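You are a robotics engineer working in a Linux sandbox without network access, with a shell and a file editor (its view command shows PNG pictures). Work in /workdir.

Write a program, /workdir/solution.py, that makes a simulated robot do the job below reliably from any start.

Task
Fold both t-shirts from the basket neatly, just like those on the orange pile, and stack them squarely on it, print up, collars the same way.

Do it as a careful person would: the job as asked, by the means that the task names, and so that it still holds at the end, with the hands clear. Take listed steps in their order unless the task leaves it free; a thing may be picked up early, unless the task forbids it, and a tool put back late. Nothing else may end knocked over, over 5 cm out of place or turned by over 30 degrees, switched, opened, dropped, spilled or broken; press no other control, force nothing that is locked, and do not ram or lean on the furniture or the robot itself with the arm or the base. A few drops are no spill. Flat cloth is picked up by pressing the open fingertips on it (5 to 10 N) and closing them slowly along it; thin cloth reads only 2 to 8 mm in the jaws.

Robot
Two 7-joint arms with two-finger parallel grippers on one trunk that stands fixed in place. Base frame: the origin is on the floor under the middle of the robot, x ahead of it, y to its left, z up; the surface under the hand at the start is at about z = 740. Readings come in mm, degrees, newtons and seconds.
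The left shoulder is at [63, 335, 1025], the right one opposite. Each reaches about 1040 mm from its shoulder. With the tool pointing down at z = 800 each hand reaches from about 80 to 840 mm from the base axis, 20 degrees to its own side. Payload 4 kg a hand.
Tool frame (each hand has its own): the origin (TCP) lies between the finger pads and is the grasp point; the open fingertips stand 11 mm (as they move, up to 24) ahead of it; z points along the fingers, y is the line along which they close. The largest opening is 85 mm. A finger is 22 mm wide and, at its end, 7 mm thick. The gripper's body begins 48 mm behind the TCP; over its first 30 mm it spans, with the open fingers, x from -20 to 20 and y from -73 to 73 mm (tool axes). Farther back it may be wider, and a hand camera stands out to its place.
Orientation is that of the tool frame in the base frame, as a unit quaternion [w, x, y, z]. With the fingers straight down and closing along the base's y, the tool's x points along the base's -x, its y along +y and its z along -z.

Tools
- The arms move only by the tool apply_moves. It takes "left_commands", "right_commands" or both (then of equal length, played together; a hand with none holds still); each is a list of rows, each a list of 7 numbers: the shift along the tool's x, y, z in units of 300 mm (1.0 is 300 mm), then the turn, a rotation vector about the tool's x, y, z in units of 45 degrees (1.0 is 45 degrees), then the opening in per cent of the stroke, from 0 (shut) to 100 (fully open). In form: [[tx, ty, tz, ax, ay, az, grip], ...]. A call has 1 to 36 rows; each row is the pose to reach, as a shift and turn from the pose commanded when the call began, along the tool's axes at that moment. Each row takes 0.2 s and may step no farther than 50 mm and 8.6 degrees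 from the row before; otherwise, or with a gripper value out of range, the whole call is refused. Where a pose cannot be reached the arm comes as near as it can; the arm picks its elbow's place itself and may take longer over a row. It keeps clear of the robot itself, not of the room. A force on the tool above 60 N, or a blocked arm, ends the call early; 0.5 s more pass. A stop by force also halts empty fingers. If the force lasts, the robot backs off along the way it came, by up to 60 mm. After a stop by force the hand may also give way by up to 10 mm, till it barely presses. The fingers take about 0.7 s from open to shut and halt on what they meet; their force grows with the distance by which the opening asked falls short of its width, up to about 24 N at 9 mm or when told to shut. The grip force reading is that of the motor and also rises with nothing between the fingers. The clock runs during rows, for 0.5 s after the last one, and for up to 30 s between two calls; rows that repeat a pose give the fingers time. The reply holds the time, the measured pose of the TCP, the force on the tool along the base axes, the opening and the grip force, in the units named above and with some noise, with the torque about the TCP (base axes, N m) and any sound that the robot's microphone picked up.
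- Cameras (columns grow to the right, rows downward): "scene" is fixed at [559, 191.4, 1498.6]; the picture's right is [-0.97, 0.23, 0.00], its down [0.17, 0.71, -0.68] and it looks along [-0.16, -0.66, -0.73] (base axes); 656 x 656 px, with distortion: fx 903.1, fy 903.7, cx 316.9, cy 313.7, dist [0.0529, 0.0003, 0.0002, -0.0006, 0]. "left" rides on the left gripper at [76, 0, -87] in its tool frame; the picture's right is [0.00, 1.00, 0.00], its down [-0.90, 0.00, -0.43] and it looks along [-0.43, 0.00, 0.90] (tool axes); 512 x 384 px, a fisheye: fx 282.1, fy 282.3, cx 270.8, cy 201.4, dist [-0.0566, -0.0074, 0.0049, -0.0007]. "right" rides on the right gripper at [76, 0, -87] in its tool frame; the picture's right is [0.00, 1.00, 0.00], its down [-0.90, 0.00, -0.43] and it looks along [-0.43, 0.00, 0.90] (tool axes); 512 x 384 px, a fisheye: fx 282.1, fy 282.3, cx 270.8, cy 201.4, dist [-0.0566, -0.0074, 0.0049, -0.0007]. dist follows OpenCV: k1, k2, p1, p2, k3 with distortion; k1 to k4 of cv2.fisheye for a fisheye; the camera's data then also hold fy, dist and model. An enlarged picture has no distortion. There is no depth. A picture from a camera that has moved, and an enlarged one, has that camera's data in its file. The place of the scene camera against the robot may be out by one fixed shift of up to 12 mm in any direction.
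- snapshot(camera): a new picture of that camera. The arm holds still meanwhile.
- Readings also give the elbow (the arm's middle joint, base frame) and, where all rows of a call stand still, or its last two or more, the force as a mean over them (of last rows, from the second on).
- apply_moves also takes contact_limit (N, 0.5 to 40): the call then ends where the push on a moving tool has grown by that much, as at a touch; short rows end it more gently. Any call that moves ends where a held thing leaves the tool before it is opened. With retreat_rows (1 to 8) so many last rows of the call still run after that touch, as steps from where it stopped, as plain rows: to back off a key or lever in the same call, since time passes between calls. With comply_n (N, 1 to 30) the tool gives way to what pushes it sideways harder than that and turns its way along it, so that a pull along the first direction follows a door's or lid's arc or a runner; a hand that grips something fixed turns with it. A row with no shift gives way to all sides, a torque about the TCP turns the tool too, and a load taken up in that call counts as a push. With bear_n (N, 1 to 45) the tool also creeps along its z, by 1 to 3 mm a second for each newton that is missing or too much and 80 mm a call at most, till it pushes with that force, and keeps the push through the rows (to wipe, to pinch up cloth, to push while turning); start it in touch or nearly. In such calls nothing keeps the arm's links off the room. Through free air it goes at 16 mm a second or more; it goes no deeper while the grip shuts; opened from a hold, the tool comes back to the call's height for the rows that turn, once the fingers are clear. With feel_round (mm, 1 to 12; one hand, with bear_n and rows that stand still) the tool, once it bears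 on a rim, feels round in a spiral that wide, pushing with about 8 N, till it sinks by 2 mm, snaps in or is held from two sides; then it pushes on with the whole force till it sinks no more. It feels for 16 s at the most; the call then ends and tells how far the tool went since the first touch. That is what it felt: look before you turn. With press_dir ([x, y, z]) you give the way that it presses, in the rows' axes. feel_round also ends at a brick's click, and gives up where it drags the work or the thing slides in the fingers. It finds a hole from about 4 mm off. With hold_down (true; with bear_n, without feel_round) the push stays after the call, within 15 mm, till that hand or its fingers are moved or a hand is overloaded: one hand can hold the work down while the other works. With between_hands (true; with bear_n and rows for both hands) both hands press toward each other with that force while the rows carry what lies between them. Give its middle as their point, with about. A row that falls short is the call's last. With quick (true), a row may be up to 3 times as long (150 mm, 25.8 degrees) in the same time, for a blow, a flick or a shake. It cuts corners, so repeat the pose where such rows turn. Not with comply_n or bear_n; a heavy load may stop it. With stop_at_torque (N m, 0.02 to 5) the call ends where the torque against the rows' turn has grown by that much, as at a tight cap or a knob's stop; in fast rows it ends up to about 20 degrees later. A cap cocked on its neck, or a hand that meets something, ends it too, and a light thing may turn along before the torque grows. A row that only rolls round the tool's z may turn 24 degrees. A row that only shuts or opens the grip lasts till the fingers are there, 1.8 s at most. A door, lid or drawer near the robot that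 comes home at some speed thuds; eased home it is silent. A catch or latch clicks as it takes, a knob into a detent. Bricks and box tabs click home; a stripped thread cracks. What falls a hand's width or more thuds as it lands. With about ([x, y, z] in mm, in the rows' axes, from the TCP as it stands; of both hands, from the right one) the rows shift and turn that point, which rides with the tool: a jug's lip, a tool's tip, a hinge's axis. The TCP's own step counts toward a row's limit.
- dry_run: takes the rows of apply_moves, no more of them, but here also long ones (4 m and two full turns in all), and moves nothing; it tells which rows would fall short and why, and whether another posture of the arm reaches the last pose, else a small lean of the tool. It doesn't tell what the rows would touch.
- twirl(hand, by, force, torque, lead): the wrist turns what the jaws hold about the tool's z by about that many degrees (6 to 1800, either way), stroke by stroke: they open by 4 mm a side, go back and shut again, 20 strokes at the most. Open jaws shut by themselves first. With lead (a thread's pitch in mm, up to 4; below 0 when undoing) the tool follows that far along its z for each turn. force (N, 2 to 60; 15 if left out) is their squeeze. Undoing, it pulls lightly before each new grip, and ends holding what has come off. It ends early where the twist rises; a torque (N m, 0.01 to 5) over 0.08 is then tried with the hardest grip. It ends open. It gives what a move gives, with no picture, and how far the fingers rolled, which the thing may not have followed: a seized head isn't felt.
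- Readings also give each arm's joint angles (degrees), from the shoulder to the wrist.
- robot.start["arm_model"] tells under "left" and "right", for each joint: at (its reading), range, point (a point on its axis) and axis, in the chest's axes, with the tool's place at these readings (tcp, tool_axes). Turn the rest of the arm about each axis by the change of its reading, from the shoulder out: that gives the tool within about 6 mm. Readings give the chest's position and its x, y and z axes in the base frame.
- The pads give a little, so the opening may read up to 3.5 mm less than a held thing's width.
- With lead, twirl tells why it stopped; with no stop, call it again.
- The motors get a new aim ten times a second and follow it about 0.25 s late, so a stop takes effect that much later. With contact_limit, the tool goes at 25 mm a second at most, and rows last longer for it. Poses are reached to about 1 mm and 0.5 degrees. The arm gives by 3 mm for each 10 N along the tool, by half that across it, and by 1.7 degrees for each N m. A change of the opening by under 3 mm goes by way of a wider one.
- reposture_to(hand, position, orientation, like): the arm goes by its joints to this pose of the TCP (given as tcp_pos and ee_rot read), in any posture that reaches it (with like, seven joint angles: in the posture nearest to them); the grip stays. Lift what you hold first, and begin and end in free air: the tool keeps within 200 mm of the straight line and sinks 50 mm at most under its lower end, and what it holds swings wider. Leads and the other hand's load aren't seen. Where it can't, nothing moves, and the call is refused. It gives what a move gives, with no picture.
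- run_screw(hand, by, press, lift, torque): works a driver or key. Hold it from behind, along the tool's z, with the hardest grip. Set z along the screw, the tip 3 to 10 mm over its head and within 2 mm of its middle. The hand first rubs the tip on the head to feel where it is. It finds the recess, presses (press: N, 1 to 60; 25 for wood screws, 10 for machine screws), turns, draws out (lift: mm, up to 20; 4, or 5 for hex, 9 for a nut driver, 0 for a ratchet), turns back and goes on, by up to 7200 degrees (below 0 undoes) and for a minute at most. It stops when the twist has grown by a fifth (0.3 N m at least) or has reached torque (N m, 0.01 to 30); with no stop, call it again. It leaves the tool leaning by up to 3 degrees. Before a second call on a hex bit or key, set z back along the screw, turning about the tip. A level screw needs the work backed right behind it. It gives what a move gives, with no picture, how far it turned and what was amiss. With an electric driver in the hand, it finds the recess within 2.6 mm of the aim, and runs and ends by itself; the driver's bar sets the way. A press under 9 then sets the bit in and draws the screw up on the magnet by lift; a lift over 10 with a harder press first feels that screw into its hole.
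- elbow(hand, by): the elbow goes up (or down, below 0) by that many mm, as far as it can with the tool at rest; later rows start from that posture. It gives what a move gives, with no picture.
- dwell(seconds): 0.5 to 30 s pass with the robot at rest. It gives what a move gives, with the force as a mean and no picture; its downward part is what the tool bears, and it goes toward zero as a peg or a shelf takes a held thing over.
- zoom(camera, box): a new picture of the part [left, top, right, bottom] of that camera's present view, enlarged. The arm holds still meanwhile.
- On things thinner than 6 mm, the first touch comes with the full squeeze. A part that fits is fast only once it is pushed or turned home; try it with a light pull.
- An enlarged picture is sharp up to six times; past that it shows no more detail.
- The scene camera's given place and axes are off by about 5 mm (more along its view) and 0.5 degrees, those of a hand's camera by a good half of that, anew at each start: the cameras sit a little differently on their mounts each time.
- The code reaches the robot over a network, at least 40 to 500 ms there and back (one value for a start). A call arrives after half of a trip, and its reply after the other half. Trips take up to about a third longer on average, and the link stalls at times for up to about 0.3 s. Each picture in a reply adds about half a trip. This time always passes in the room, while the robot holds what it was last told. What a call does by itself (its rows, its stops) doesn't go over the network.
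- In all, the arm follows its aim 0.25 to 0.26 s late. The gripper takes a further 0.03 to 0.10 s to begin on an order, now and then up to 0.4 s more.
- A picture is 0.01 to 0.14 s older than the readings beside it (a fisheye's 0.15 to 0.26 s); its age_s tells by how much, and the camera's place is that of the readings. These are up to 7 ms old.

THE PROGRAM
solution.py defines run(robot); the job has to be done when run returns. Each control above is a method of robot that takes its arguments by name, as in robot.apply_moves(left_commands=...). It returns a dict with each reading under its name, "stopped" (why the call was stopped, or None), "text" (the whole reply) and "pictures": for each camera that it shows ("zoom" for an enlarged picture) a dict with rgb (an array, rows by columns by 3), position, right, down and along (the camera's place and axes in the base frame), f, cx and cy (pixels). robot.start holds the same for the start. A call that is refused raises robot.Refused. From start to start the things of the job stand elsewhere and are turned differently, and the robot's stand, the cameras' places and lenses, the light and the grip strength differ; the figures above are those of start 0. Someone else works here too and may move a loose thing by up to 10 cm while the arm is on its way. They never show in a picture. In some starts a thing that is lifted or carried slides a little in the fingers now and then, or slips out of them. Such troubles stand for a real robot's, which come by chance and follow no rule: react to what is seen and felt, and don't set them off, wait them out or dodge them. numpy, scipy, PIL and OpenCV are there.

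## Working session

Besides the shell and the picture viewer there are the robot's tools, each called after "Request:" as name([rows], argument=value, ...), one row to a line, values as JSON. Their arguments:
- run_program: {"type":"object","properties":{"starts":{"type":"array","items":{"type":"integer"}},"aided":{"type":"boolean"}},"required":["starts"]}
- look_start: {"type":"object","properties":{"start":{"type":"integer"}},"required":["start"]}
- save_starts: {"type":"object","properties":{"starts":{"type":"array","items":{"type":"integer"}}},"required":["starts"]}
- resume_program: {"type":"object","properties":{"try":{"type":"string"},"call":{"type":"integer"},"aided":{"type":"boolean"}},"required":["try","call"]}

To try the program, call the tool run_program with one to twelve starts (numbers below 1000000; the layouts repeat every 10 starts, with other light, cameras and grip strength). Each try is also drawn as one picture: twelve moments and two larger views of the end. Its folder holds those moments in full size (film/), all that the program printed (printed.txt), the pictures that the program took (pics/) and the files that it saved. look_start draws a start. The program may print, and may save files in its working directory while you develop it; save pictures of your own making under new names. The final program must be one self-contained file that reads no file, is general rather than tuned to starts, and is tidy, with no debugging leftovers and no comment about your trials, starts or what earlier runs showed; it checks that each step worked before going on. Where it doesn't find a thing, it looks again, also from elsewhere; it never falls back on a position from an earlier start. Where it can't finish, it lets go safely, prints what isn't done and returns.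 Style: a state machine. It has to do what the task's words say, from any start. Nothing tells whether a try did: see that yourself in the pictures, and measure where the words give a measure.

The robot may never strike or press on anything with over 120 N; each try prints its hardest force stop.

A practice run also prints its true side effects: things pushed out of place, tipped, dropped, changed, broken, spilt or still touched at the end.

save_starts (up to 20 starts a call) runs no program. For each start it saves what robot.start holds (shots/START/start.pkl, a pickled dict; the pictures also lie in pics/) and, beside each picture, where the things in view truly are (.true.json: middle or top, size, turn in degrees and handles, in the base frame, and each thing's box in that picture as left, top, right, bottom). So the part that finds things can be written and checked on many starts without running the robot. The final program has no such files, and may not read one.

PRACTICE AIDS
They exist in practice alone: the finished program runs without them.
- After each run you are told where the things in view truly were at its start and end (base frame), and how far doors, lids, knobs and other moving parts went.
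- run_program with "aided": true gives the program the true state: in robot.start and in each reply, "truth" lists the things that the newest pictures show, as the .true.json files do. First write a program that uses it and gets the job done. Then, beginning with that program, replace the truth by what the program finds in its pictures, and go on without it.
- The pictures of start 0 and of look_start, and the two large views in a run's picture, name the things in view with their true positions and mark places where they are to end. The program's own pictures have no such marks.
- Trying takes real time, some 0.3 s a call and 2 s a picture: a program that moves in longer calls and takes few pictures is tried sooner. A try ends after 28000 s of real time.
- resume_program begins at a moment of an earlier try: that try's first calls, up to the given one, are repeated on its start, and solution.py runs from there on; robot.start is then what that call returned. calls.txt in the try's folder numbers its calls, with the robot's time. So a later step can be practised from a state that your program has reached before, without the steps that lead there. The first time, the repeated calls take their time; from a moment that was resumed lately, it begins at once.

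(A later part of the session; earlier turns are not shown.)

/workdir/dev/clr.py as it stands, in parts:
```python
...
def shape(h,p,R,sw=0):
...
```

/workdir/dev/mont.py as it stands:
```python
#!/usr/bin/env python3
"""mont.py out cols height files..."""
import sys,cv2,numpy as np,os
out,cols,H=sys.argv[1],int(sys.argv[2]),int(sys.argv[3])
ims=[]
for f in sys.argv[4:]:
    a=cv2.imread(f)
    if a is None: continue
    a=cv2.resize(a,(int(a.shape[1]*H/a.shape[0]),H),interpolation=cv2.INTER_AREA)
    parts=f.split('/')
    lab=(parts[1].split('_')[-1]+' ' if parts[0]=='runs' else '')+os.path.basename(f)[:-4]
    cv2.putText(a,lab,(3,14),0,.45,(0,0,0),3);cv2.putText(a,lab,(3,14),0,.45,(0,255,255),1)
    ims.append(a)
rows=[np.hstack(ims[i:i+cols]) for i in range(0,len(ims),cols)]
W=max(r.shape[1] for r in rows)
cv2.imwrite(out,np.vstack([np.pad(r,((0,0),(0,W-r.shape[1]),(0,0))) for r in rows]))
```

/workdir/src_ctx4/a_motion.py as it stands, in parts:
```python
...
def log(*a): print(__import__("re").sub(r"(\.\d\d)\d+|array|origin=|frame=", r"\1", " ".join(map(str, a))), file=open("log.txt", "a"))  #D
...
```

View /workdir/view/a.png

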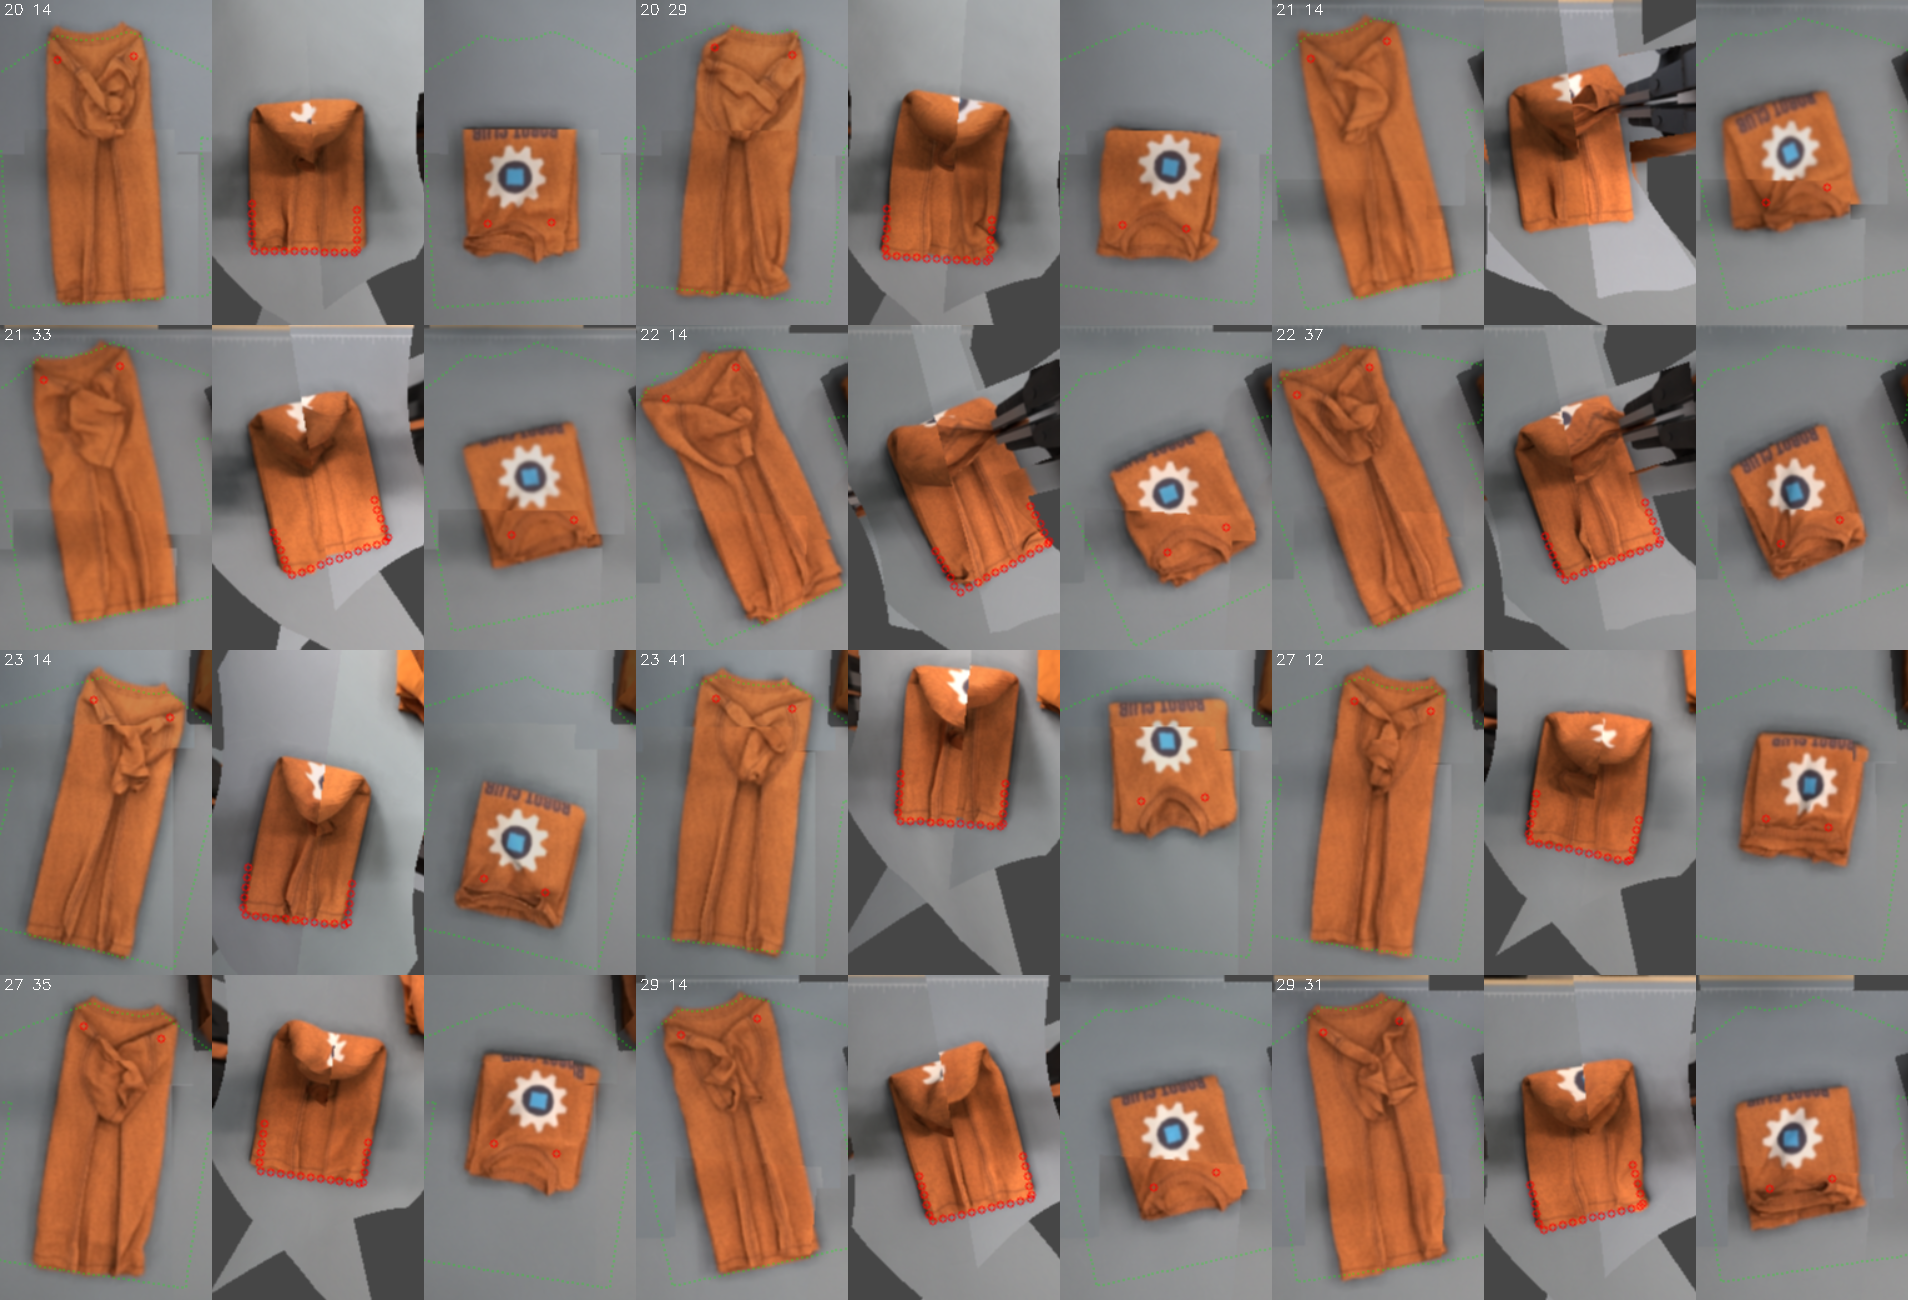

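```bash
cd /workdir && grep -n "" runs/020_start21/calls.txt | sed -n 118,160p | cut -c1-110; sed -n '/== 14 /,/== 18 /p' runs/020_start21/log.txt | cut -c1-330
```

```text
118:118 313.0 s apply_moves
119:119 316.3 s reposture_to
120:120 316.5 s snapshot
121:121 319.6 s reposture_to
122:122 319.8 s snapshot
123:123 322.6 s reposture_to
124:124 322.8 s snapshot
125:125 326.3 s reposture_to
126:126 326.5 s snapshot
127:127 333.6 s reposture_to
128:128 338.1 s reposture_to
129:129 339.4 s apply_moves
130:130 342.5 s apply_moves
131:131 343.8 s apply_moves
132:132 346.3 s apply_moves
133:133 350.5 s apply_moves
134:134 350.7 s snapshot
135:135 351.0 s snapshot
136:136 354.2 s apply_moves
137:137 357.8 s apply_moves
138:138 362.8 s reposture_to
139:139 363.0 s snapshot
140:140 366.1 s reposture_to
141:141 366.3 s snapshot
142:142 369.1 s reposture_to
143:143 369.3 s snapshot
144:144 373.2 s reposture_to
145:145 373.4 s snapshot
146:146 377.6 s reposture_to
147:147 380.4 s reposture_to
148:148 380.5 s snapshot
149:149 383.3 s reposture_to
150:150 383.6 s snapshot
151:151 390.2 s reposture_to
152:152 396.1 s reposture_to
153:153 397.4 s apply_moves
154:154 400.4 s apply_moves
155:155 401.7 s apply_moves
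156:156 404.2 s apply_moves
157:157 406.6 s apply_moves
158:158 409.7 s apply_moves
159:159 409.9 s snapshot
160:160 410.1 s snapshot
== 14 fold_in_half t=326 real=1172
  plan 0.4 0.4 Frame(([710.7,  27.2]), angle=192.98) {'left': (([418.,  23.]), 193, ([283.,   5., -20.])), 'right': (([446., -97.]), 193, ([283.,  -6.,  26.]))}
  333.6: travel 7.3s/5 right [ 424.1 -101.4  876.9  283.    -5.9   25.7   44. ] [ 12.  26.   0. 110. -35.  50. -65.] [11.3, 26.5, -0.6, 109.5, -34.9, 50.2, -64.4] 
  338.1: travel 4.5s/4 left [396.6  17.6 875.9 283.    4.6 -19.8  44. ] [ 33.  21.   0. 115. -27.  32.  66.] [31.0, 21.4, -2.0, 115.2, -26.2, 31.3, 65.2] 
  339.4: 3 rows 1.3s/1   | l [397.5  16.3 806.8 283.1   4.6 -19.8] err [ 0.9 -1.3 -0.1] o 43.5 F [-0.4  0.1  0. ] E [ 251.  243. 1389.] d2 | r [ 424.  -101.7  807.3  283.    -5.8   25.7] err [-0.  -0.3 -0.6] o 44.2 F [ 0.  -0.4  0.2] E [ 295. -301. 1370.] d-5
  342.5: 2 rows 3.1s/9   | l [398.1  16.9 747.7 283.1   4.6 -19.8] err [ 1.5 -0.7 -1.2] o 43.5 F [-0.2 -0.3 -0.1] E [ 312.  239. 1349.] d-1 | r [ 424.6 -102.2  749.7  283.    -5.8   25.7] err [ 0.6 -0.8 -0.2] o 44.2 F [ 0.2  0.  -0.7] E [ 342. -304. 1336.] d-3
  343.8: 3 rows 1.3s/8   | l [398.9  17.2 744.6 283.    5.2 -19.9] err [ 2.3 -0.4  3.7] o 44.2 F [0.7 0.2 7.1] E [ 316.  243. 1346.] d2 | r [ 424.9 -102.   744.3  283.    -5.6   25.9] err [ 0.9 -0.5  2.4] o 44.2 F [-1.   0.4  6.3] E [ 346. -306. 1335.] d-4
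  346.3: 9 rows 2.5s/25   | l [416.6  24.1 752.2 283.    4.5 -19.7] err [-1.2  0.8 -0.6] o 2.4 F [ 0.8 -1.5  0.4] E [ 312.  246. 1349.] d2 | r [446.7 -97.3 753.1 282.9  -5.9  25.6] err [ 1.   0.2 -0.4] o 3.1 F [0.1 0.7 0.3] E [ 347. -292. 1331.] d1
  350.5: 14 rows 4.2s/49   | l [554.5  55.6 869.1 282.9 -11.4 -24.9] err [-1.1 -0.6  1.2] o 2.4 F [-0.3 -0.2 -0.2] E [ 353.  274. 1319.] d-5 | r [584.  -67.4 867.8 283.  -14.3  22.1] err [ 0.2 -0.8 -0.1] o 3.1 F [ 0.   0.1 -0.2] E [ 382. -252. 1286.] d-1
  glance 1.0 [-38.4   5.5] -6.43
  glance 0.0 [588.5 133.6] -176.81
  354.2: 6 rows 3.7s/35   | l [661.1  81.  764.3 282.8 -16.2 -26.6] err [-0.4  0.5  0.3] o 2.4 F [-0.4 -1.   0.1] E [ 459.  284. 1151.] d2 | r [688.3 -42.3 764.9 283.2  -8.6  21.1] err [-1.4 -0.   0.9] o 3.1 F [ 0.1 -0.1  1.7] E [ 442. -231. 1166.] d-0
  357.8: 8 rows 3.6s/30   | l [690.4  92.5 871.4 283.1  -9.4 -28.1] err [ 0.6 -0.4  0.5] o 85.2 F [ 0.2 -0.9  0.3] E [ 438.  302. 1209.] d3 | r [715.9 -44.4 882.2 283.   -1.3  23.4] err [-1.  -0.8  2.3] o 85.1 F [-0.8 -0.2  0.2] E [ 418. -245. 1228.] d-1
== 15 inspect t=358 real=1350
  362.8: travel 5.0s/5 left [ 494.4  289.7 1090.     0.    15.     0.    85. ] [ 7.  5.  0. 91.  2. 69. -7.] [9.1, 5.2, 3.0, 90.7, 1.5, 69.4, -6.5] 
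  366.1: travel 3.3s/3 right [ 453.   -42.1 1090.     0.    14.     0.    85. ] [ 43.  15.   0.  78.  10.  77. -44.] [41.0, 15.3, -2.1, 77.7, 10.4, 76.8, -44.3] 
  369.1: travel 3.0s/2 right [ 733.   -42.1 1090.     0.    25.7    1.6   85. ] [ 28.  43.   0.  36.  11.  77. -28.] [28.0, 43.3, 1.0, 35.8, 9.7, 77.3, -27.5] 
  basket 2.7 Frame(([ 604., -424.]), angle=0)
  373.2: travel 4.1s/4 left [ 733.   267.9 1090.     0.    22.     0.    85. ] [ 6. 34.  0. 51.  3. 73. -7.] [6.7, 34.7, 0.8, 50.1, 2.0, 73.5, -6.3] 
== 16 stack t=373 real=1371
  377.6: travel 4.4s/3 right [ 430. -380. 1050.    0.   10.    0.   85.] [ -9.   1.   0. 101.  -2.  68.  10.] [-6.6, 1.0, 3.0, 101.3, -2.0, 67.7, 10.0] 
  380.4: travel 2.8s/2 left [ 494.4  289.7 1090.     0.    15.     0.    85. ] [ 7.  5.  0. 91.  2. 69. -7.] [5.8, 4.9, -0.6, 90.9, 1.9, 69.0, -6.8] 
  383.3: travel 2.9s/2 left [ 590.3  -13.8 1060.     0.    15.     0.    85. ] [ 38.  36.   0.  51.   9.  81. -38.] [37.7, 36.1, 0.2, 50.6, 9.1, 81.5, -38.2] 
  bundle (Frame(([615.8, -11.3]), angle=13.67), ([190.8, 196.8]), ([591.3,  -6.5])) 15.05
  plan 0.3 0.3 Frame(([437.1, 257.5]), angle=21.38) {'left': (([653.,  50.]), 14, ([104.,   5., -20.])), 'right': (([677., -49.]), 14, ([284.,  -5.,  20.]))}
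  390.2: travel 6.9s/5 left [680.3  55.1 873.9 103.7   4.9 -20.3  56. ] [  15.   49.    0.   62.  -21.   60. -110.] [15.1, 49.3, 0.1, 61.9, -21.0, 60.0, -109.7] 
  396.1: travel 5.9s/5 right [703.6 -40.8 873.9 283.7  -4.9  20.   56. ] [ 15.  65.   0.  29. -21.  86. -90.] [15.0, 64.3, 2.2, 29.7, -22.7, 86.1, -88.8] 
  397.4: 3 rows 1.3s/2   | l [679.   53.6 804.9 103.6   5.  -20.2] err [-1.2 -1.5 -0. ] o 56.1 F [0.6 0.  0.9] E [ 391.  247. 1275.] d-3 | r [704.4 -40.3 804.3 283.8  -4.7  20.2] err [ 0.8  0.5 -0.6] o 56.1 F [ 0.4 -0.8  0.5] E [ 438. -233. 1188.] d2
  400.4: 2 rows 3.0s/17   | l [679.7  54.3 747.8 103.8   5.  -20.2] err [-0.5 -0.8  0.9] o 56.4 F [ 0.4 -0.3  1.7] E [ 408.  245. 1245.] d-3 | r [703.7 -40.1 745.6 283.8  -4.8  20. ] err [ 0.1  0.7 -1.2] o 56.3 F [0.4 0.3 0.2] E [ 447. -237. 1161.] d-4
  401.7: 3 rows 1.3s/18   | l [680.4  54.1 745.8 103.8   4.8 -20.3] err [ 0.1 -1.1  6.9] o 57.4 F [-1.5 -0.5  9.6] E [ 413.  247. 1245.] d-0 | r [704.4 -39.7 742.7 283.8  -4.8  20.2] err [0.8 1.1 3.8] o 56.9 F [-1.4 -1.1  4.5] E [ 448. -235. 1161.] d1
  404.2: 9 rows 2.5s/46   | l [652.3  50.8 753.3 103.8   5.  -20.5] err [-0.4  0.7 -0.4] o 4.8 F [ 1.  -0.2  1.8] E [ 398.  243. 1266.] d-3 | r [676.2 -48.8 751.8 283.8  -4.9  20.1] err [-0.6  0.2 -0.3] o 5.3 F [0.4 0.3 1.2] E [ 431. -243. 1197.] d0
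  406.6: 8 rows 2.4s/33   | l [525.2  20.9 993.3 103.7   5.2 -19.8] err [-1.9 -0.7 -0.4] o 4.8 F [ 0.8 -1.  -0.4] E [ 224.  260. 1407.] d0 | r [552.3 -80.3 994.3 283.6  -5.8  18. ] err [0.2 1.1 0.5] o 4.7 F [-0.2  0.8 -1.1] E [ 292. -272. 1372.] d2
  409.7: 8 rows 3.1s/37   | l [430.9 312.2 994.  111.1   7.9 -19.4] err [-0.8 -0.2  0.2] o 4.8 F [ 1.3 -0.4 -0.1] E [ 112.  339. 1440.] d-2 | r [471.  212.  993.2 291.1  -8.2  16.8] err [ 0.6 -1.6 -0.6] o 4.7 F [-0.8  1.7 -0.7] E [ 296. -109. 1292.] d1
  glance 0.0 [ 429.9 -205.5] -2.24
  glance 0.70 [ 0.1 -6.8] 3.20
  414.2: 11 rows 4.5s/53   | l [556.4 360.  802.6 111.1 -21.  -20.7] err [ 0.1 -1.1  0.6] o 4.8 F [-0.3 -0.2  0.5] E [ 415.  384. 1247.] d-3 | r [595.8 262.1 801.1 291.3  -0.9  27.5] err [ 0.8 -0.3 -0.9] o 4.7 F [-1.3 -0.3 -0.1] E [ 372.  -93. 1176.] d0
  417.9: 11 rows 3.7s/26   | l [589.1 375.8 906.5 111.3 -13.1 -17.4] err [ 0.4 -0.7  1.8] o 84.7 F [-0.9 -0.6 -0.3] E [ 371.  388. 1300.] d10 | r [623.3 263.8 922.3 291.4   5.1  32.2] err [ 0.1  0.7 -1.1] o 85.2 F [-0.8 -0.8  0.8] E [ 354. -115. 1232.] d2
== 17 check_pile t=418 real=1636
  424.4: travel 6.5s/5 right [ 430. -380. 1050.    0.   10.    0.   85.] [ -9.   1.   0. 101.  -2.  68.  10.] [-7.4, 1.3, 1.8, 101.0, -1.7, 68.0, 9.6] 
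  429.5: travel 5.1s/4 left [ 494.4  289.7 1090.     0.    15.     0.    85. ] [ 7.  5.  0. 91.  2. 69. -7.] [2.3, 5.4, -4.6, 90.3, 2.5, 69.7, -7.7] 
  top [ 1.1 15.5] 16.32 [ -98.6 -106.4] [105.8 122.3]
== 18 inspect t=430 real=1649
```

```bash
cd /workdir && cat > dev/gl.py <<'E'
#!/usr/bin/env python3
"""gl.py rundirs.. : prints picture files of glances (two snapshots in a row)"""
import sys,glob,os,json
for d in sys.argv[1:]:
    fs=sorted(glob.glob(d+'/pics/*_left.png')+glob.glob(d+'/pics/*_right.png'),key=lambda f:int(os.path.basename(f).split('_')[0]))
    n=lambda f:int(os.path.basename(f).split('_')[0])
    print(' '.join(a+' '+b for a,b in zip(fs,fs[1:]) if n(b)==n(a)+1 and 'left' in a and 'right' in b and n(a)>20))
E
python3 dev/gl.py runs/020_start21 runs/020_start23; python3 dev/mont.py view/a.png 4 350 $(python3 dev/gl.py runs/020_start21 runs/020_start23)
```

```text
runs/020_start21/pics/166_left.png runs/020_start21/pics/167_right.png runs/020_start21/pics/194_left.png runs/020_start21/pics/195_right.png runs/020_start21/pics/361_left.png runs/020_start21/pics/362_right.png runs/020_start21/pics/387_left.png runs/020_start21/pics/388_right.png
runs/020_start23/pics/165_left.png runs/020_start23/pics/166_right.png runs/020_start23/pics/193_left.png runs/020_start23/pics/194_right.png runs/020_start23/pics/411_left.png runs/020_start23/pics/412_right.png runs/020_start23/pics/437_left.png runs/020_start23/pics/438_right.png
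```

View /workdir/view/a.png

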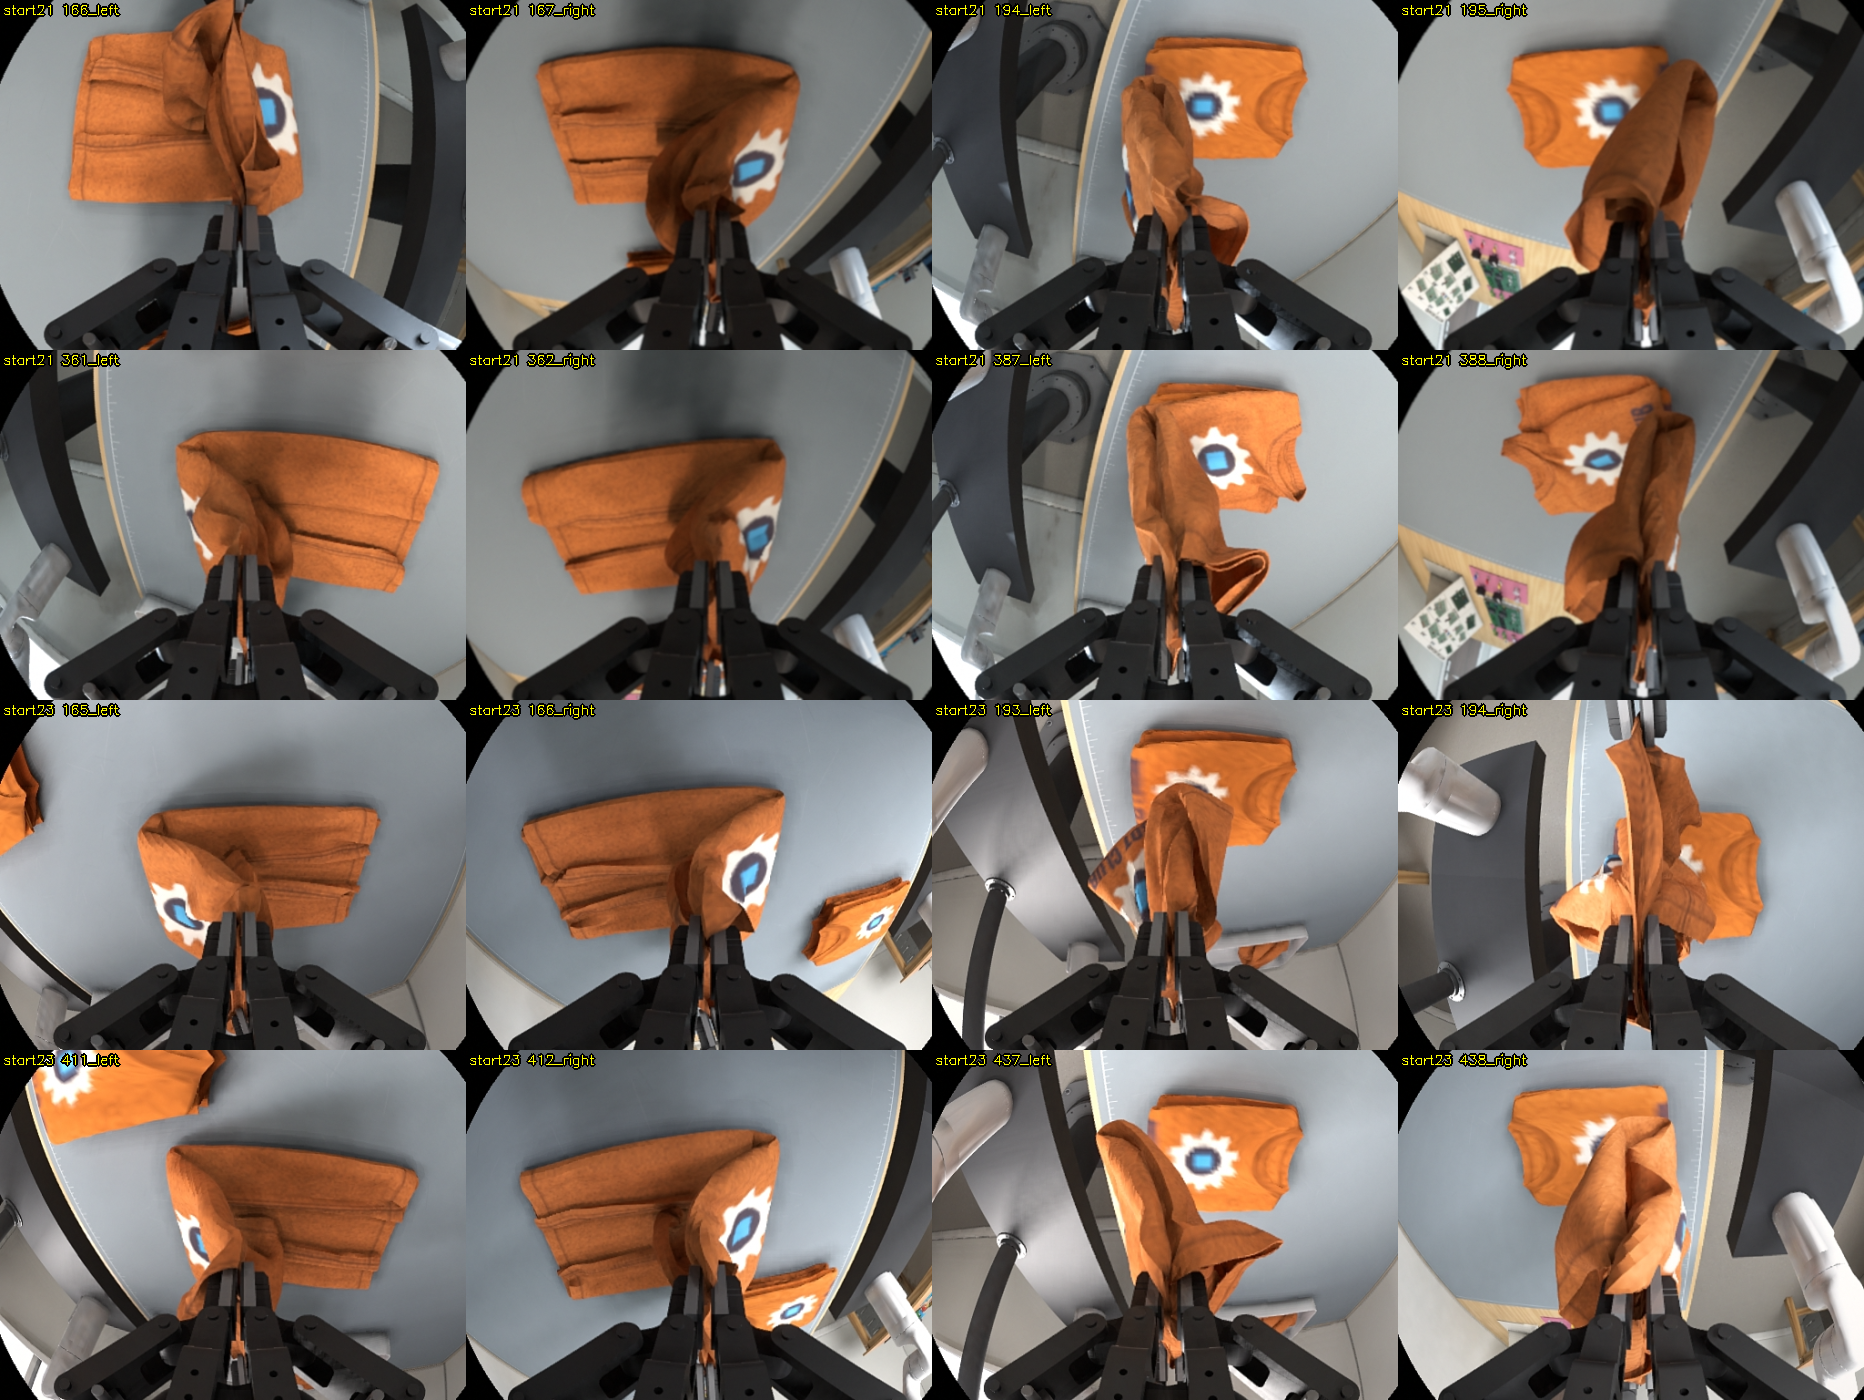

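```bash
cd /workdir && cat > dev/bz.py <<'E'
#!/usr/bin/env python3
"""bz.py rundirs.. : the close look before each stack and the zoom after it"""
import sys,glob,os,cv2,numpy as np
out=[]
n=lambda f:int(os.path.basename(f).split('_')[0])
for d in sys.argv[1:]:
    fs=sorted(glob.glob(d+'/pics/*_left.png')+glob.glob(d+'/pics/*_right.png')+glob.glob(d+'/pics/*_zoom.png'),key=n)
    for i,f in enumerate(fs):
        if 'zoom' in f and i>5:
            a=cv2.imread(fs[i-4]); z=cv2.imread(f)
            m=((a[...,2].astype(int)-a[...,0])>70).astype('u1'); m[:,:150]=0; m[:,390:]=0; m[290:]=0
            k,l,s,c=cv2.connectedComponentsWithStats(m); j=1+s[1:,4].argmax()
            a=cv2.resize(cv2.getRectSubPix(a,(190,190),tuple(map(float,c[j]))),(310,310),interpolation=cv2.INTER_CUBIC)
            h=z.shape[0]; z=cv2.resize(z[int(h*.2):int(h*.96),int(h*.12):int(h*.88)],(310,310),interpolation=cv2.INTER_AREA)
            cv2.putText(a,d.split('start')[1]+f' {n(f)}',(3,14),0,.5,(0,255,255)); out.append(np.hstack([a,z]))
while len(out)%3: out.append(out[0]*0)
cv2.imwrite('view/a.png',np.vstack([np.hstack(out[i:i+3]) for i in range(0,len(out),3)]))
E
python3 dev/bz.py runs/020_start2*
```

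```text
(no output)
```

View /workdir/view/a.png

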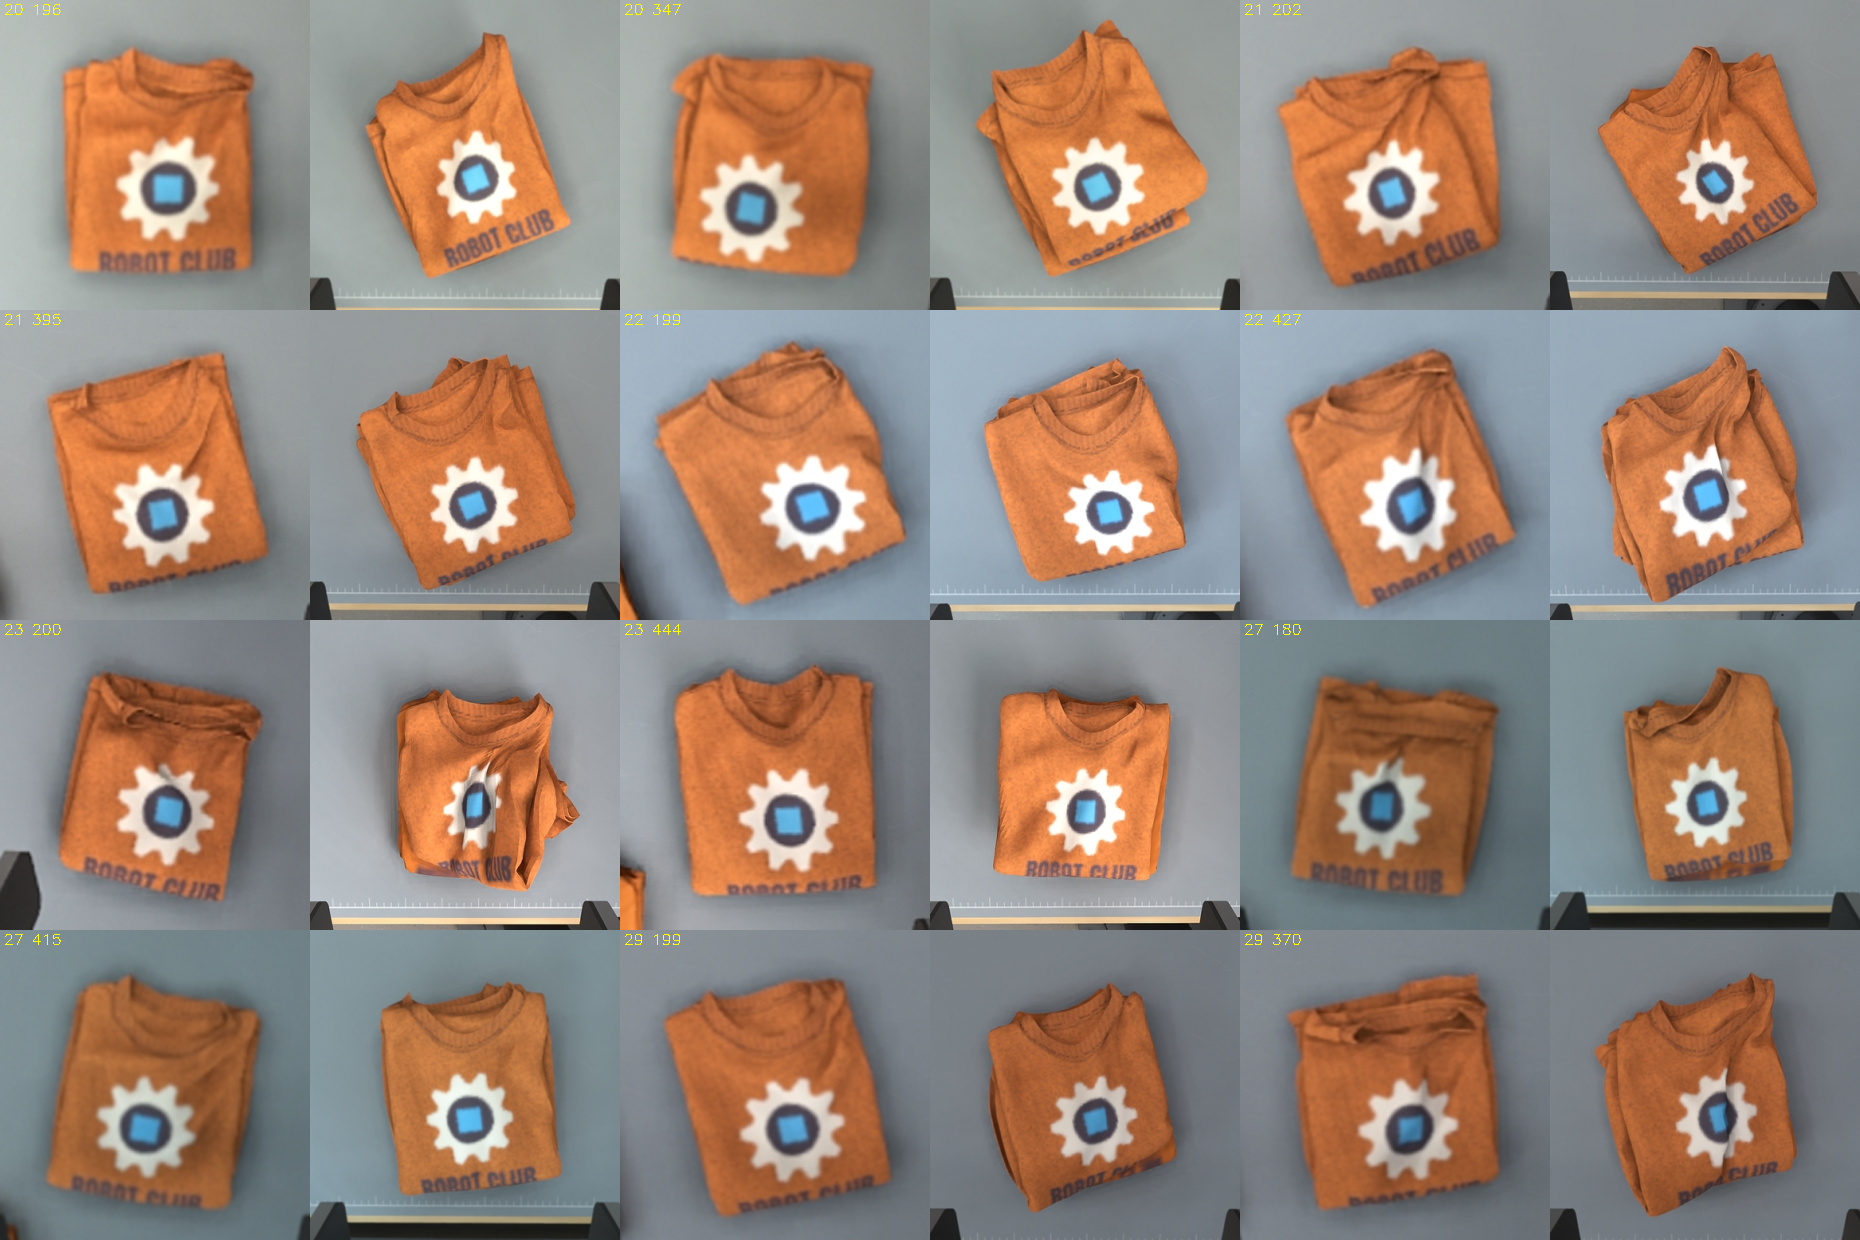

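```bash
cd /workdir && cat > dev/op.py <<'E'
#!/usr/bin/env python3
"""op.py step rundirs..: jaw openings and pushes through each such step"""
import sys,re
for d in sys.argv[2:]:
    for blk in open(d+'/log.txt').read().split('== ')[1:]:
        h=blk.split('\n')[0].split()
        if not re.search(sys.argv[1],h[1]): continue
        L=[l for l in blk.split('\n') if ' rows ' in l]
        k=[i for i,l in enumerate(L) if ': 9 rows' in l]
        if not k: continue
        k=k[0]
        F=[f.split()[-1] for f in re.findall(r'F \[([^\]]*)\]',L[k-1])]
        P=[[round(float(x)) for x in f.split()[2:]] for f in re.findall(r'\| [lr] \[([^\]]*)\]',L[k-1])]
        print(d[5:],h[0],h[1],'push',*F,P,'open',' '.join('/'.join(re.findall(r' o ([-\d.]+)',l)) for l in L[k:-1]))
E
python3 dev/op.py in_half runs/020_start2*; python3 dev/op.py stack runs/018_start* runs/020_start2*; cat runs/020_start2*/log.txt | grep -o " d-\?[0-9]*" | sort | uniq -c | awk '{d=substr($2,2); if (d<-15||d>15) print}' | tr '\n' ' '
```

```text
020_start20 14 fold_in_half push 5.8 7.4 [[744, 454, 2, -17], [744, 274, -1, 17]] open 4.8/3.9 4.8/3.9 4.8/3.9
020_start20 29 fold_in_half push 4.6 7. [[743, 444, -1, -13], [745, 264, 1, 21]] open 3.2/2.3 3.2/2.3 3.2/2.3
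020_start21 14 fold_in_half push 7.1 6.3 [[745, 283, 5, -20], [744, 283, -6, 26]] open 2.4/3.1 2.4/3.1 2.4/3.1
020_start21 33 fold_in_half push 6.3 7.2 [[743, 460, 4, -16], [743, 281, -3, 17]] open 2.4/3.9 2.4/3.9 2.4/3.9
020_start22 14 fold_in_half push 9.3 5.4 [[745, 294, 11, -23], [745, 294, -9, 20]] open 3.4/2.3 3.4/2.3 3.4/2.3
020_start22 37 fold_in_half push 6.5 5. [[745, 291, 9, -22], [744, 291, -8, 22]] open 3.2/2.6 3.2/2.6 3.2/2.6
020_start23 14 fold_in_half push 5.9 8.1 [[742, 437, -2, -4], [746, 257, 7, 28]] open 3.2/3.2 3.2/3.2 3.2/3.2
020_start23 41 fold_in_half push 4.4 5.8 [[744, 443, -2, -16], [744, 263, 3, 18]] open 1.7/3.6 1.7/3.6 1.7/3.6
020_start27 12 fold_in_half push 5.1 5.6 [[744, 442, -2, -16], [744, 262, 3, 17]] open 7.0/5.8 4.4/5.8 4.4/5.8
020_start27 35 fold_in_half push 5.7 4.3 [[741, 441, 0, -4], [747, 262, 4, 29]] open 7.1/4.2 6.8/4.2 6.8/4.2 6.8/4.2
020_start29 14 fold_in_half push 6.7 4.6 [[744, 462, 4, -16], [743, 282, -3, 17]] open 2.2/5.4 2.2/5.4 2.2/5.4
020_start29 31 fold_in_half push 5.8 5.1 [[743, 458, 3, -17], [744, 278, -2, 17]] open 3.9/3.3 3.9/3.2 3.9/3.5
018_start3 29 stack push 9.5 5.8 [[747, 78, -6, -27], [745, 78, 5, 24]] open 4.3/5.9 4.3/5.2 4.3/5.2 4.3/4.5
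018_start7 30 stack push 6.3 10.2 [[753, 74, 7, -24], [747, 74, 8, 29]] open 4.1/6.8 4.1/6.8 4.1/6.5 3.8/6.5
018_start9 39 stack push 9.8 9.1 [[744, 107, 4, -13], [754, 287, 1, 29]] open 7.0/4.3 6.3/4.3 6.3/4.3 6.3/4.3
020_start20 16 stack push 8.1 10.3 [[745, 91, 0, -21], [746, 271, 0, 21]] open 7.0/6.5 6.4/6.2 6.4/6.2 6.4/6.2
020_start20 31 stack push 10.4 11. [[747, 86, -1, -21], [745, 266, 1, 21]] open 6.7/4.5 6.5/4.5 6.5/4.5 6.2/4.5
020_start21 16 stack push 9.6 4.5 [[746, 104, 5, -20], [743, 284, -5, 20]] open 4.8/5.3 4.8/4.7 4.8/4.7 4.8/4.7
020_start21 35 stack push 10.2 9.5 [[745, 103, 5, -20], [746, 283, -5, 20]] open 5.9/6.3 5.3/5.9 5.3/5.9 5.3/5.9
020_start22 16 stack push 6.7 5.5 [[744, 113, 6, -16], [755, 293, 8, 26]] open 5.2/3.4 5.2/3.4 5.2/3.4 5.0/3.4
020_start22 39 stack push 10.4 8.1 [[745, 112, 7, -19], [752, 292, 5, 23]] open 6.0/4.7 6.0/4.5 6.0/4.5 5.3/4.5
020_start23 16 stack push 4.7 8.2 [[758, 77, 18, -27], [750, 77, 9, 29]] open 4.5/4.8 3.8/4.8 3.8/4.8 3.8/4.8
020_start23 43 stack push 9.5 11.1 [[746, 93, 1, -21], [746, 273, -2, 21]] open 6.5/7.1 6.5/6.6 6.5/6.6 6.5/6.6
020_start27 14 stack push 9. 10.4 [[745, 82, -3, -20], [747, 262, 3, 21]] open 7.2/6.8 7.2/6.5 7.2/6.5 7.2/6.5
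020_start27 37 stack push 11.5 9.4 [[745, 80, -4, -20], [746, 260, 3, 20]] open 7.3/6.9 7.3/6.9 7.3/6.9 7.3/6.1
020_start29 16 stack push 8.4 8.7 [[744, 104, 3, -14], [752, 284, 2, 27]] open 6.8/3.4 6.2/3.4 6.2/3.4 6.2/3.4
020_start29 33 stack push 12.4 9. [[746, 99, 2, -17], [748, 279, -1, 25]] open 6.4/6.6 6.0/6.6 6.0/6.6 6.0/6.6
      1  d     110  d-0     221  d-1       1  d-11       1  d-120       1  d-128       2  d16       2  d17     184  d2       1  d23       1  d239       1  d24       1  d27       1  d274     107  d3       1  d39      60  d4       2  d46      29  d5      15  d6       7  d7       7  d8       7  d9 
```

```bash
cd /workdir && for s in 20 21 22 23 27 29; do awk -v s=$s '/^== .* inspect/{k=$2} /^  hem /{match($0,/[0-9.]+ body [0-9.]+ sleeves [0-9.]+/); printf "%s/%s: %s; ", s, k+1, substr($0,RSTART,RLENGTH)}' runs/020_start$s/log.txt | sed 's/ body//g; s/ sleeves//g'; echo; done; cat dev/cache.py dev/t7.sh; grep -B1 -E " d(-1[0-9][0-9]|[0-9]{3}|4[0-9]|39)" runs/020_start2*/log.txt | cut -c1-330
```

```text
20/4: 0.92 0.43 0.45; 20/6: 0.62 0.63 0.35; 20/8: 0.81 0.91 0.41; 20/10: 0.95 0.89 0.62; 20/21: 0.67 0.17 0.54; 20/23: 0.87 0.44 0.62; 20/25: 0.90 0.91 1.0; 
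21/4: 0.96 0.54 0.62; 21/6: 0.67 0.68 0.56; 21/8: 0.84 0.90 0.12; 21/10: 0.87 0.93 0.62; 21/21: 0.69 0.54 0.0; 21/23: 0.84 0.61 0.83; 21/25: 0.73 0.73 0.62; 21/27: 0.77 0.98 0.12; 21/29: 0.93 0.98 0.64; 
22/4: 0.95 0.60 0.41; 22/6: 0.68 0.55 0.47; 22/8: 0.82 0.78 0.60; 22/10: 0.75 0.81 0.54; 22/21: 0.56 0.14 0.58; 22/23: 0.92 0.67 0.83; 22/25: 0.90 0.81 0.56; 22/27: 0.81 0.91 0.25; 22/29: 0.73 0.72 0.52; 22/31: 0.75 0.94 0.20; 22/33: 0.73 0.82 0.58; 
23/4: 0.82 0.49 0.37; 23/6: 0.62 0.67 0.08; 23/8: 0.71 0.91 0.5; 23/10: 0.67 0.81 0.58; 23/20: 0.60 0.45 0.0; 23/23: 0.64 0.29 0.0; 23/25: 0.95 0.55 0.91; 23/28: 0.59 0.65 0.0; 23/30: 1.0 0.56 0.79; 23/33: 0.77 0.60 0.75; 23/35: 1.0 0.56 0.97; 23/37: 0.85 0.95 0.83; 
27/4: 0.90 0.48 0.33; 27/6: 0.62 0.70 0.58; 27/8: 0.79 0.95 0.54; 27/19: 0.67 0.41 0.12; 27/21: 0.92 0.42 0.58; 27/23: 0.85 0.72 0.58; 27/25: 0.72 0.89 0.20; 27/27: 0.60 0.77 0.62; 27/29: 0.79 0.96 0.20; 27/31: 0.85 0.95 0.54; 
29/4: 0.90 0.57 0.29; 29/6: 0.69 0.59 0.54; 29/8: 0.76 0.93 0.37; 29/10: 0.78 0.97 0.54; 29/21: 0.69 0.39 0.75; 29/23: 0.95 0.52 0.54; 29/25: 1.0 0.64 0.62; 29/27: 0.84 0.95 0.56; 
"""cache.py runs..: pickle the inspect pictures (file names + room) and the truth"""
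import sys,glob,re,os,pickle,ast,copy; sys.path[:0]=['/workdir','/workdir/dev']
import solution as S; from solution import *
from cam import load
S.log=lambda *a:0
def build(d):
    fs=sorted(glob.glob(d+'/pics/*.png'),key=lambda f:int(os.path.basename(f).split('_')[0])); k=[os.path.basename(f)[:-4].split('_')[1] for f in fs]
    R=Room(); out=[]
    R.see_basket([load(fs[3])]); R.see_pile([load(fs[4])]); R.see_edge([load(fs[3])])
    for i in range(5,len(fs)-2):
        if k[i:i+3]==['left','right','right']: out.append((fs[i+1:i+3],(R.edge,R.basket.origin,R.basket.angle,R.pile.origin,R.pile.angle)))
    return out
def sighting(entry):
    fs,r=entry; R=Room(); R.edge=r[0]; R.basket=Frame(*r[1:3]); R.pile=Frame(*r[3:5])
    v=View([load(f) for f in fs],746); u=R.hidden(v); c=[r for r in v.cloths(~u) if R.clearance(r.points).max()>20]
    return R,(Sighting(v,c[0],u) if c else None)
def entries(*runs): return [e for r in runs for e in pickle.load(open(f'/workdir/dev/c{r}.pkl','rb'))]
if __name__=='__main__':
    for r in sys.argv[1:]:
        E=[e for d in sorted(glob.glob(f'/workdir/runs/{r}_start*')) for e in build(d)]; pickle.dump(E,open(f'/workdir/dev/c{r}.pkl','wb')); print(r,len(E))
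_T={}
def truth(entry,si):
    d=entry[0][0].split('/pics')[0]
    if d not in _T: _T[d]=[t for t in (ast.literal_eval(l[l.index('{'):]) for l in set(open(d+'/truth.txt'))) if 'lies_open' in t]
    return min(_T[d],key=lambda t:np.abs(si.region(np.array(t['corners'])[:,:2])).sum()+np.maximum(si.region(np.array(t['own_corners'])[:,:2]),0).sum()+length(si.region.centre-t['centre'][:2])/3+abs(t['lies_open']*145000-si.region.area)/500)
rm -rf /tmp/t7; export OMP_NUM_THREADS=1 OPENBLAS_NUM_THREADS=1; cd /workdir
python3 dev/t7.py 0 2 "$@" & python3 dev/t7.py 1 2 "$@"; wait
python3 -c "
import cv2,glob,numpy as np
ims=[cv2.imread(f) for f in sorted(glob.glob('/tmp/t7/*.png'))]
while len(ims)%12: ims.append(ims[0]*0)
cv2.imwrite('view/a.png',np.vstack([np.hstack(ims[i:i+12]) for i in range(0,len(ims),12)]))"
runs/020_start21/log.txt-== 0 survey t=0 real=0
runs/020_start21/log.txt:  2.8: 9 rows 2.8s/3   | l [ 422.   249.  1078.9 -180.     0.    -0.1] err [ 2.  -1.  -1.1] o 84.9 F [-0.1  0.   0.7] E [ 113.  309. 1442.] d-1 | r [ 422.3 -298.9 1079.6 -180.     0.    -0.1] err [-0.6  1.1 -0.4] o 85.3 F [ 0.2  0.5 -0.7] E [ 112. -280. 1442.] d39
--
runs/020_start21/log.txt-  66.6: 36 rows 8.9s/95   | r [ 734.5  -38.4 1025.7   99.8   44.9    5.1] err [-0.3  2.6  2.3] o 2.9 F [0.3 0.  0.1] E [ 253. -220. 1382.] d9
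runs/020_start21/log.txt:  70.9: 10 rows 4.3s/39   | r [401.  -99.8 756.2 100.3  46.5  -8.7] err [ 1.   0.2 -1.8] o 2.9 F [ 0.4 -0.4 -1.6] E [ 300.  -78. 1260.] d-120
--
runs/020_start22/log.txt-  295.9: 9 rows 2.4s/22   | r [ 601.1 -146.9  748.6  -79.6    0.1   -0.1] err [ 0.1 -0.1  0.1] o 3.2 F [0.6 0.6 0.6] E [ 378. -225. 1288.] d-1 | l [839.8  24.1 751.8  -9.4  25.8  -5. ] err [-1.4  0.5  0.2] o 2.9 F [-0.6 -1.1  0.3] E [ 426.  171. 1161.] d0
runs/020_start22/log.txt:  302.9: 30 rows 7.0s/63   | r [523.8  73.1 760.6 119.   30.5  17. ] err [1.1 0.5 0.6] o 3.2 F [1.3 0.  0.3] E [ 297. -140. 1317.] d-128 | l [815.8  97.  759.   48.5  24.1 -17.5] err [ 0.6  0.4 -1. ] o 2.9 F [-1.5 -0.6 -0.2] E [ 430.  269. 1221.] d1
--
runs/020_start23/log.txt-  535.1: 12 rows 3.0s/26   | l [ 829.    14.9 1119.3  294.8   35.   -24.8] err [-1.5 -1.2 -0.7] o 3.7 F [ 0.4 -0.3 -0.9] E [ 352.  258. 1319.] d4 | r [ 499.2 -137.6 1119.1  115.2    8.9    4.2] err [ 0.7  1.1 -0.9] o 3.6 F [ 1.5  0.5 -0.5] E [ 159. -286. 1431.] d3
runs/020_start23/log.txt:  539.8: 23 rows 4.7s/39 stopped in row 20 (right hand): the force on the tool changed by as much as was asked; the commanded pose now lies on the row's line, as far along as the tool got  | l [ 876.3   36.9 1117.5  294.9   35.1  -24.9] err [-14.8  -7.5  -2.5] o 3.7 F [-1.3 -0.6 -0.9] E [ 409.  251. 1244
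--
runs/020_start27/log.txt-== 0 survey t=0 real=0
runs/020_start27/log.txt:  3.2: 9 rows 3.2s/3   | l [ 419.5  252.  1083.  -179.9    0.1   -0.2] err [-0.5  2.   3. ] o 85.2 F [ 0.   0.8 -0.2] E [ 115.  330. 1442.] d3 | r [ 391.2 -299.9 1082.3 -180.     0.1   -0.1] err [-0.5  0.1  2.3] o 85.0 F [-0.5 -0.3 -0.2] E [  77. -280. 1442.] d46
--
runs/020_start27/log.txt-  elbow up right [343.9, -274.1, 1334.1] 10 15
runs/020_start27/log.txt:  820.3: 6 rows 2.7s/36   | l [322.3 133.4 790.  441.5  -5.7  -8.5] err [-1.5  1.9 -0.7] o 6.8 F [-0.1 -1.4 -0.5] E [ 243.  273. 1397.] d6 | r [305.4   7.2 789.8 261.5   2.2  23.4] err [ 0.2  0.3 -0.9] o 4.2 F [ 1.2  1.  -0.1] E [ 223. -204. 1395.] d46
--
runs/020_start29/log.txt-  501.0: 12 rows 3.0s/30   | l [ 895.7  142.4 1119.2  294.9   41.7  -21.6] err [ 1.7  0.  -0.8] o 3.4 F [-0.1 -0.6 -1.4] E [ 375.  316. 1306.] d-0 | r [ 536.1  -25.1 1119.5  475.     9.1    3.9] err [ 1.  -0.2 -0.5] o 4.9 F [ 0.8 -0.4 -1. ] E [ 240. -240. 1394.] d1
runs/020_start29/log.txt:  504.9: 18 rows 3.9s/35 stopped in row 16 (right hand): the force on the tool changed by as much as was asked; the commanded pose now lies on the row's line, as far along as the tool got  | l [ 931.5  158.7 1120.5  295.    41.8  -21.3] err [-9.6 -5.6  0.5] o 4.2 F [-2.9 -0.6 -0.5] E [ 423.  307. 1236.] 
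```

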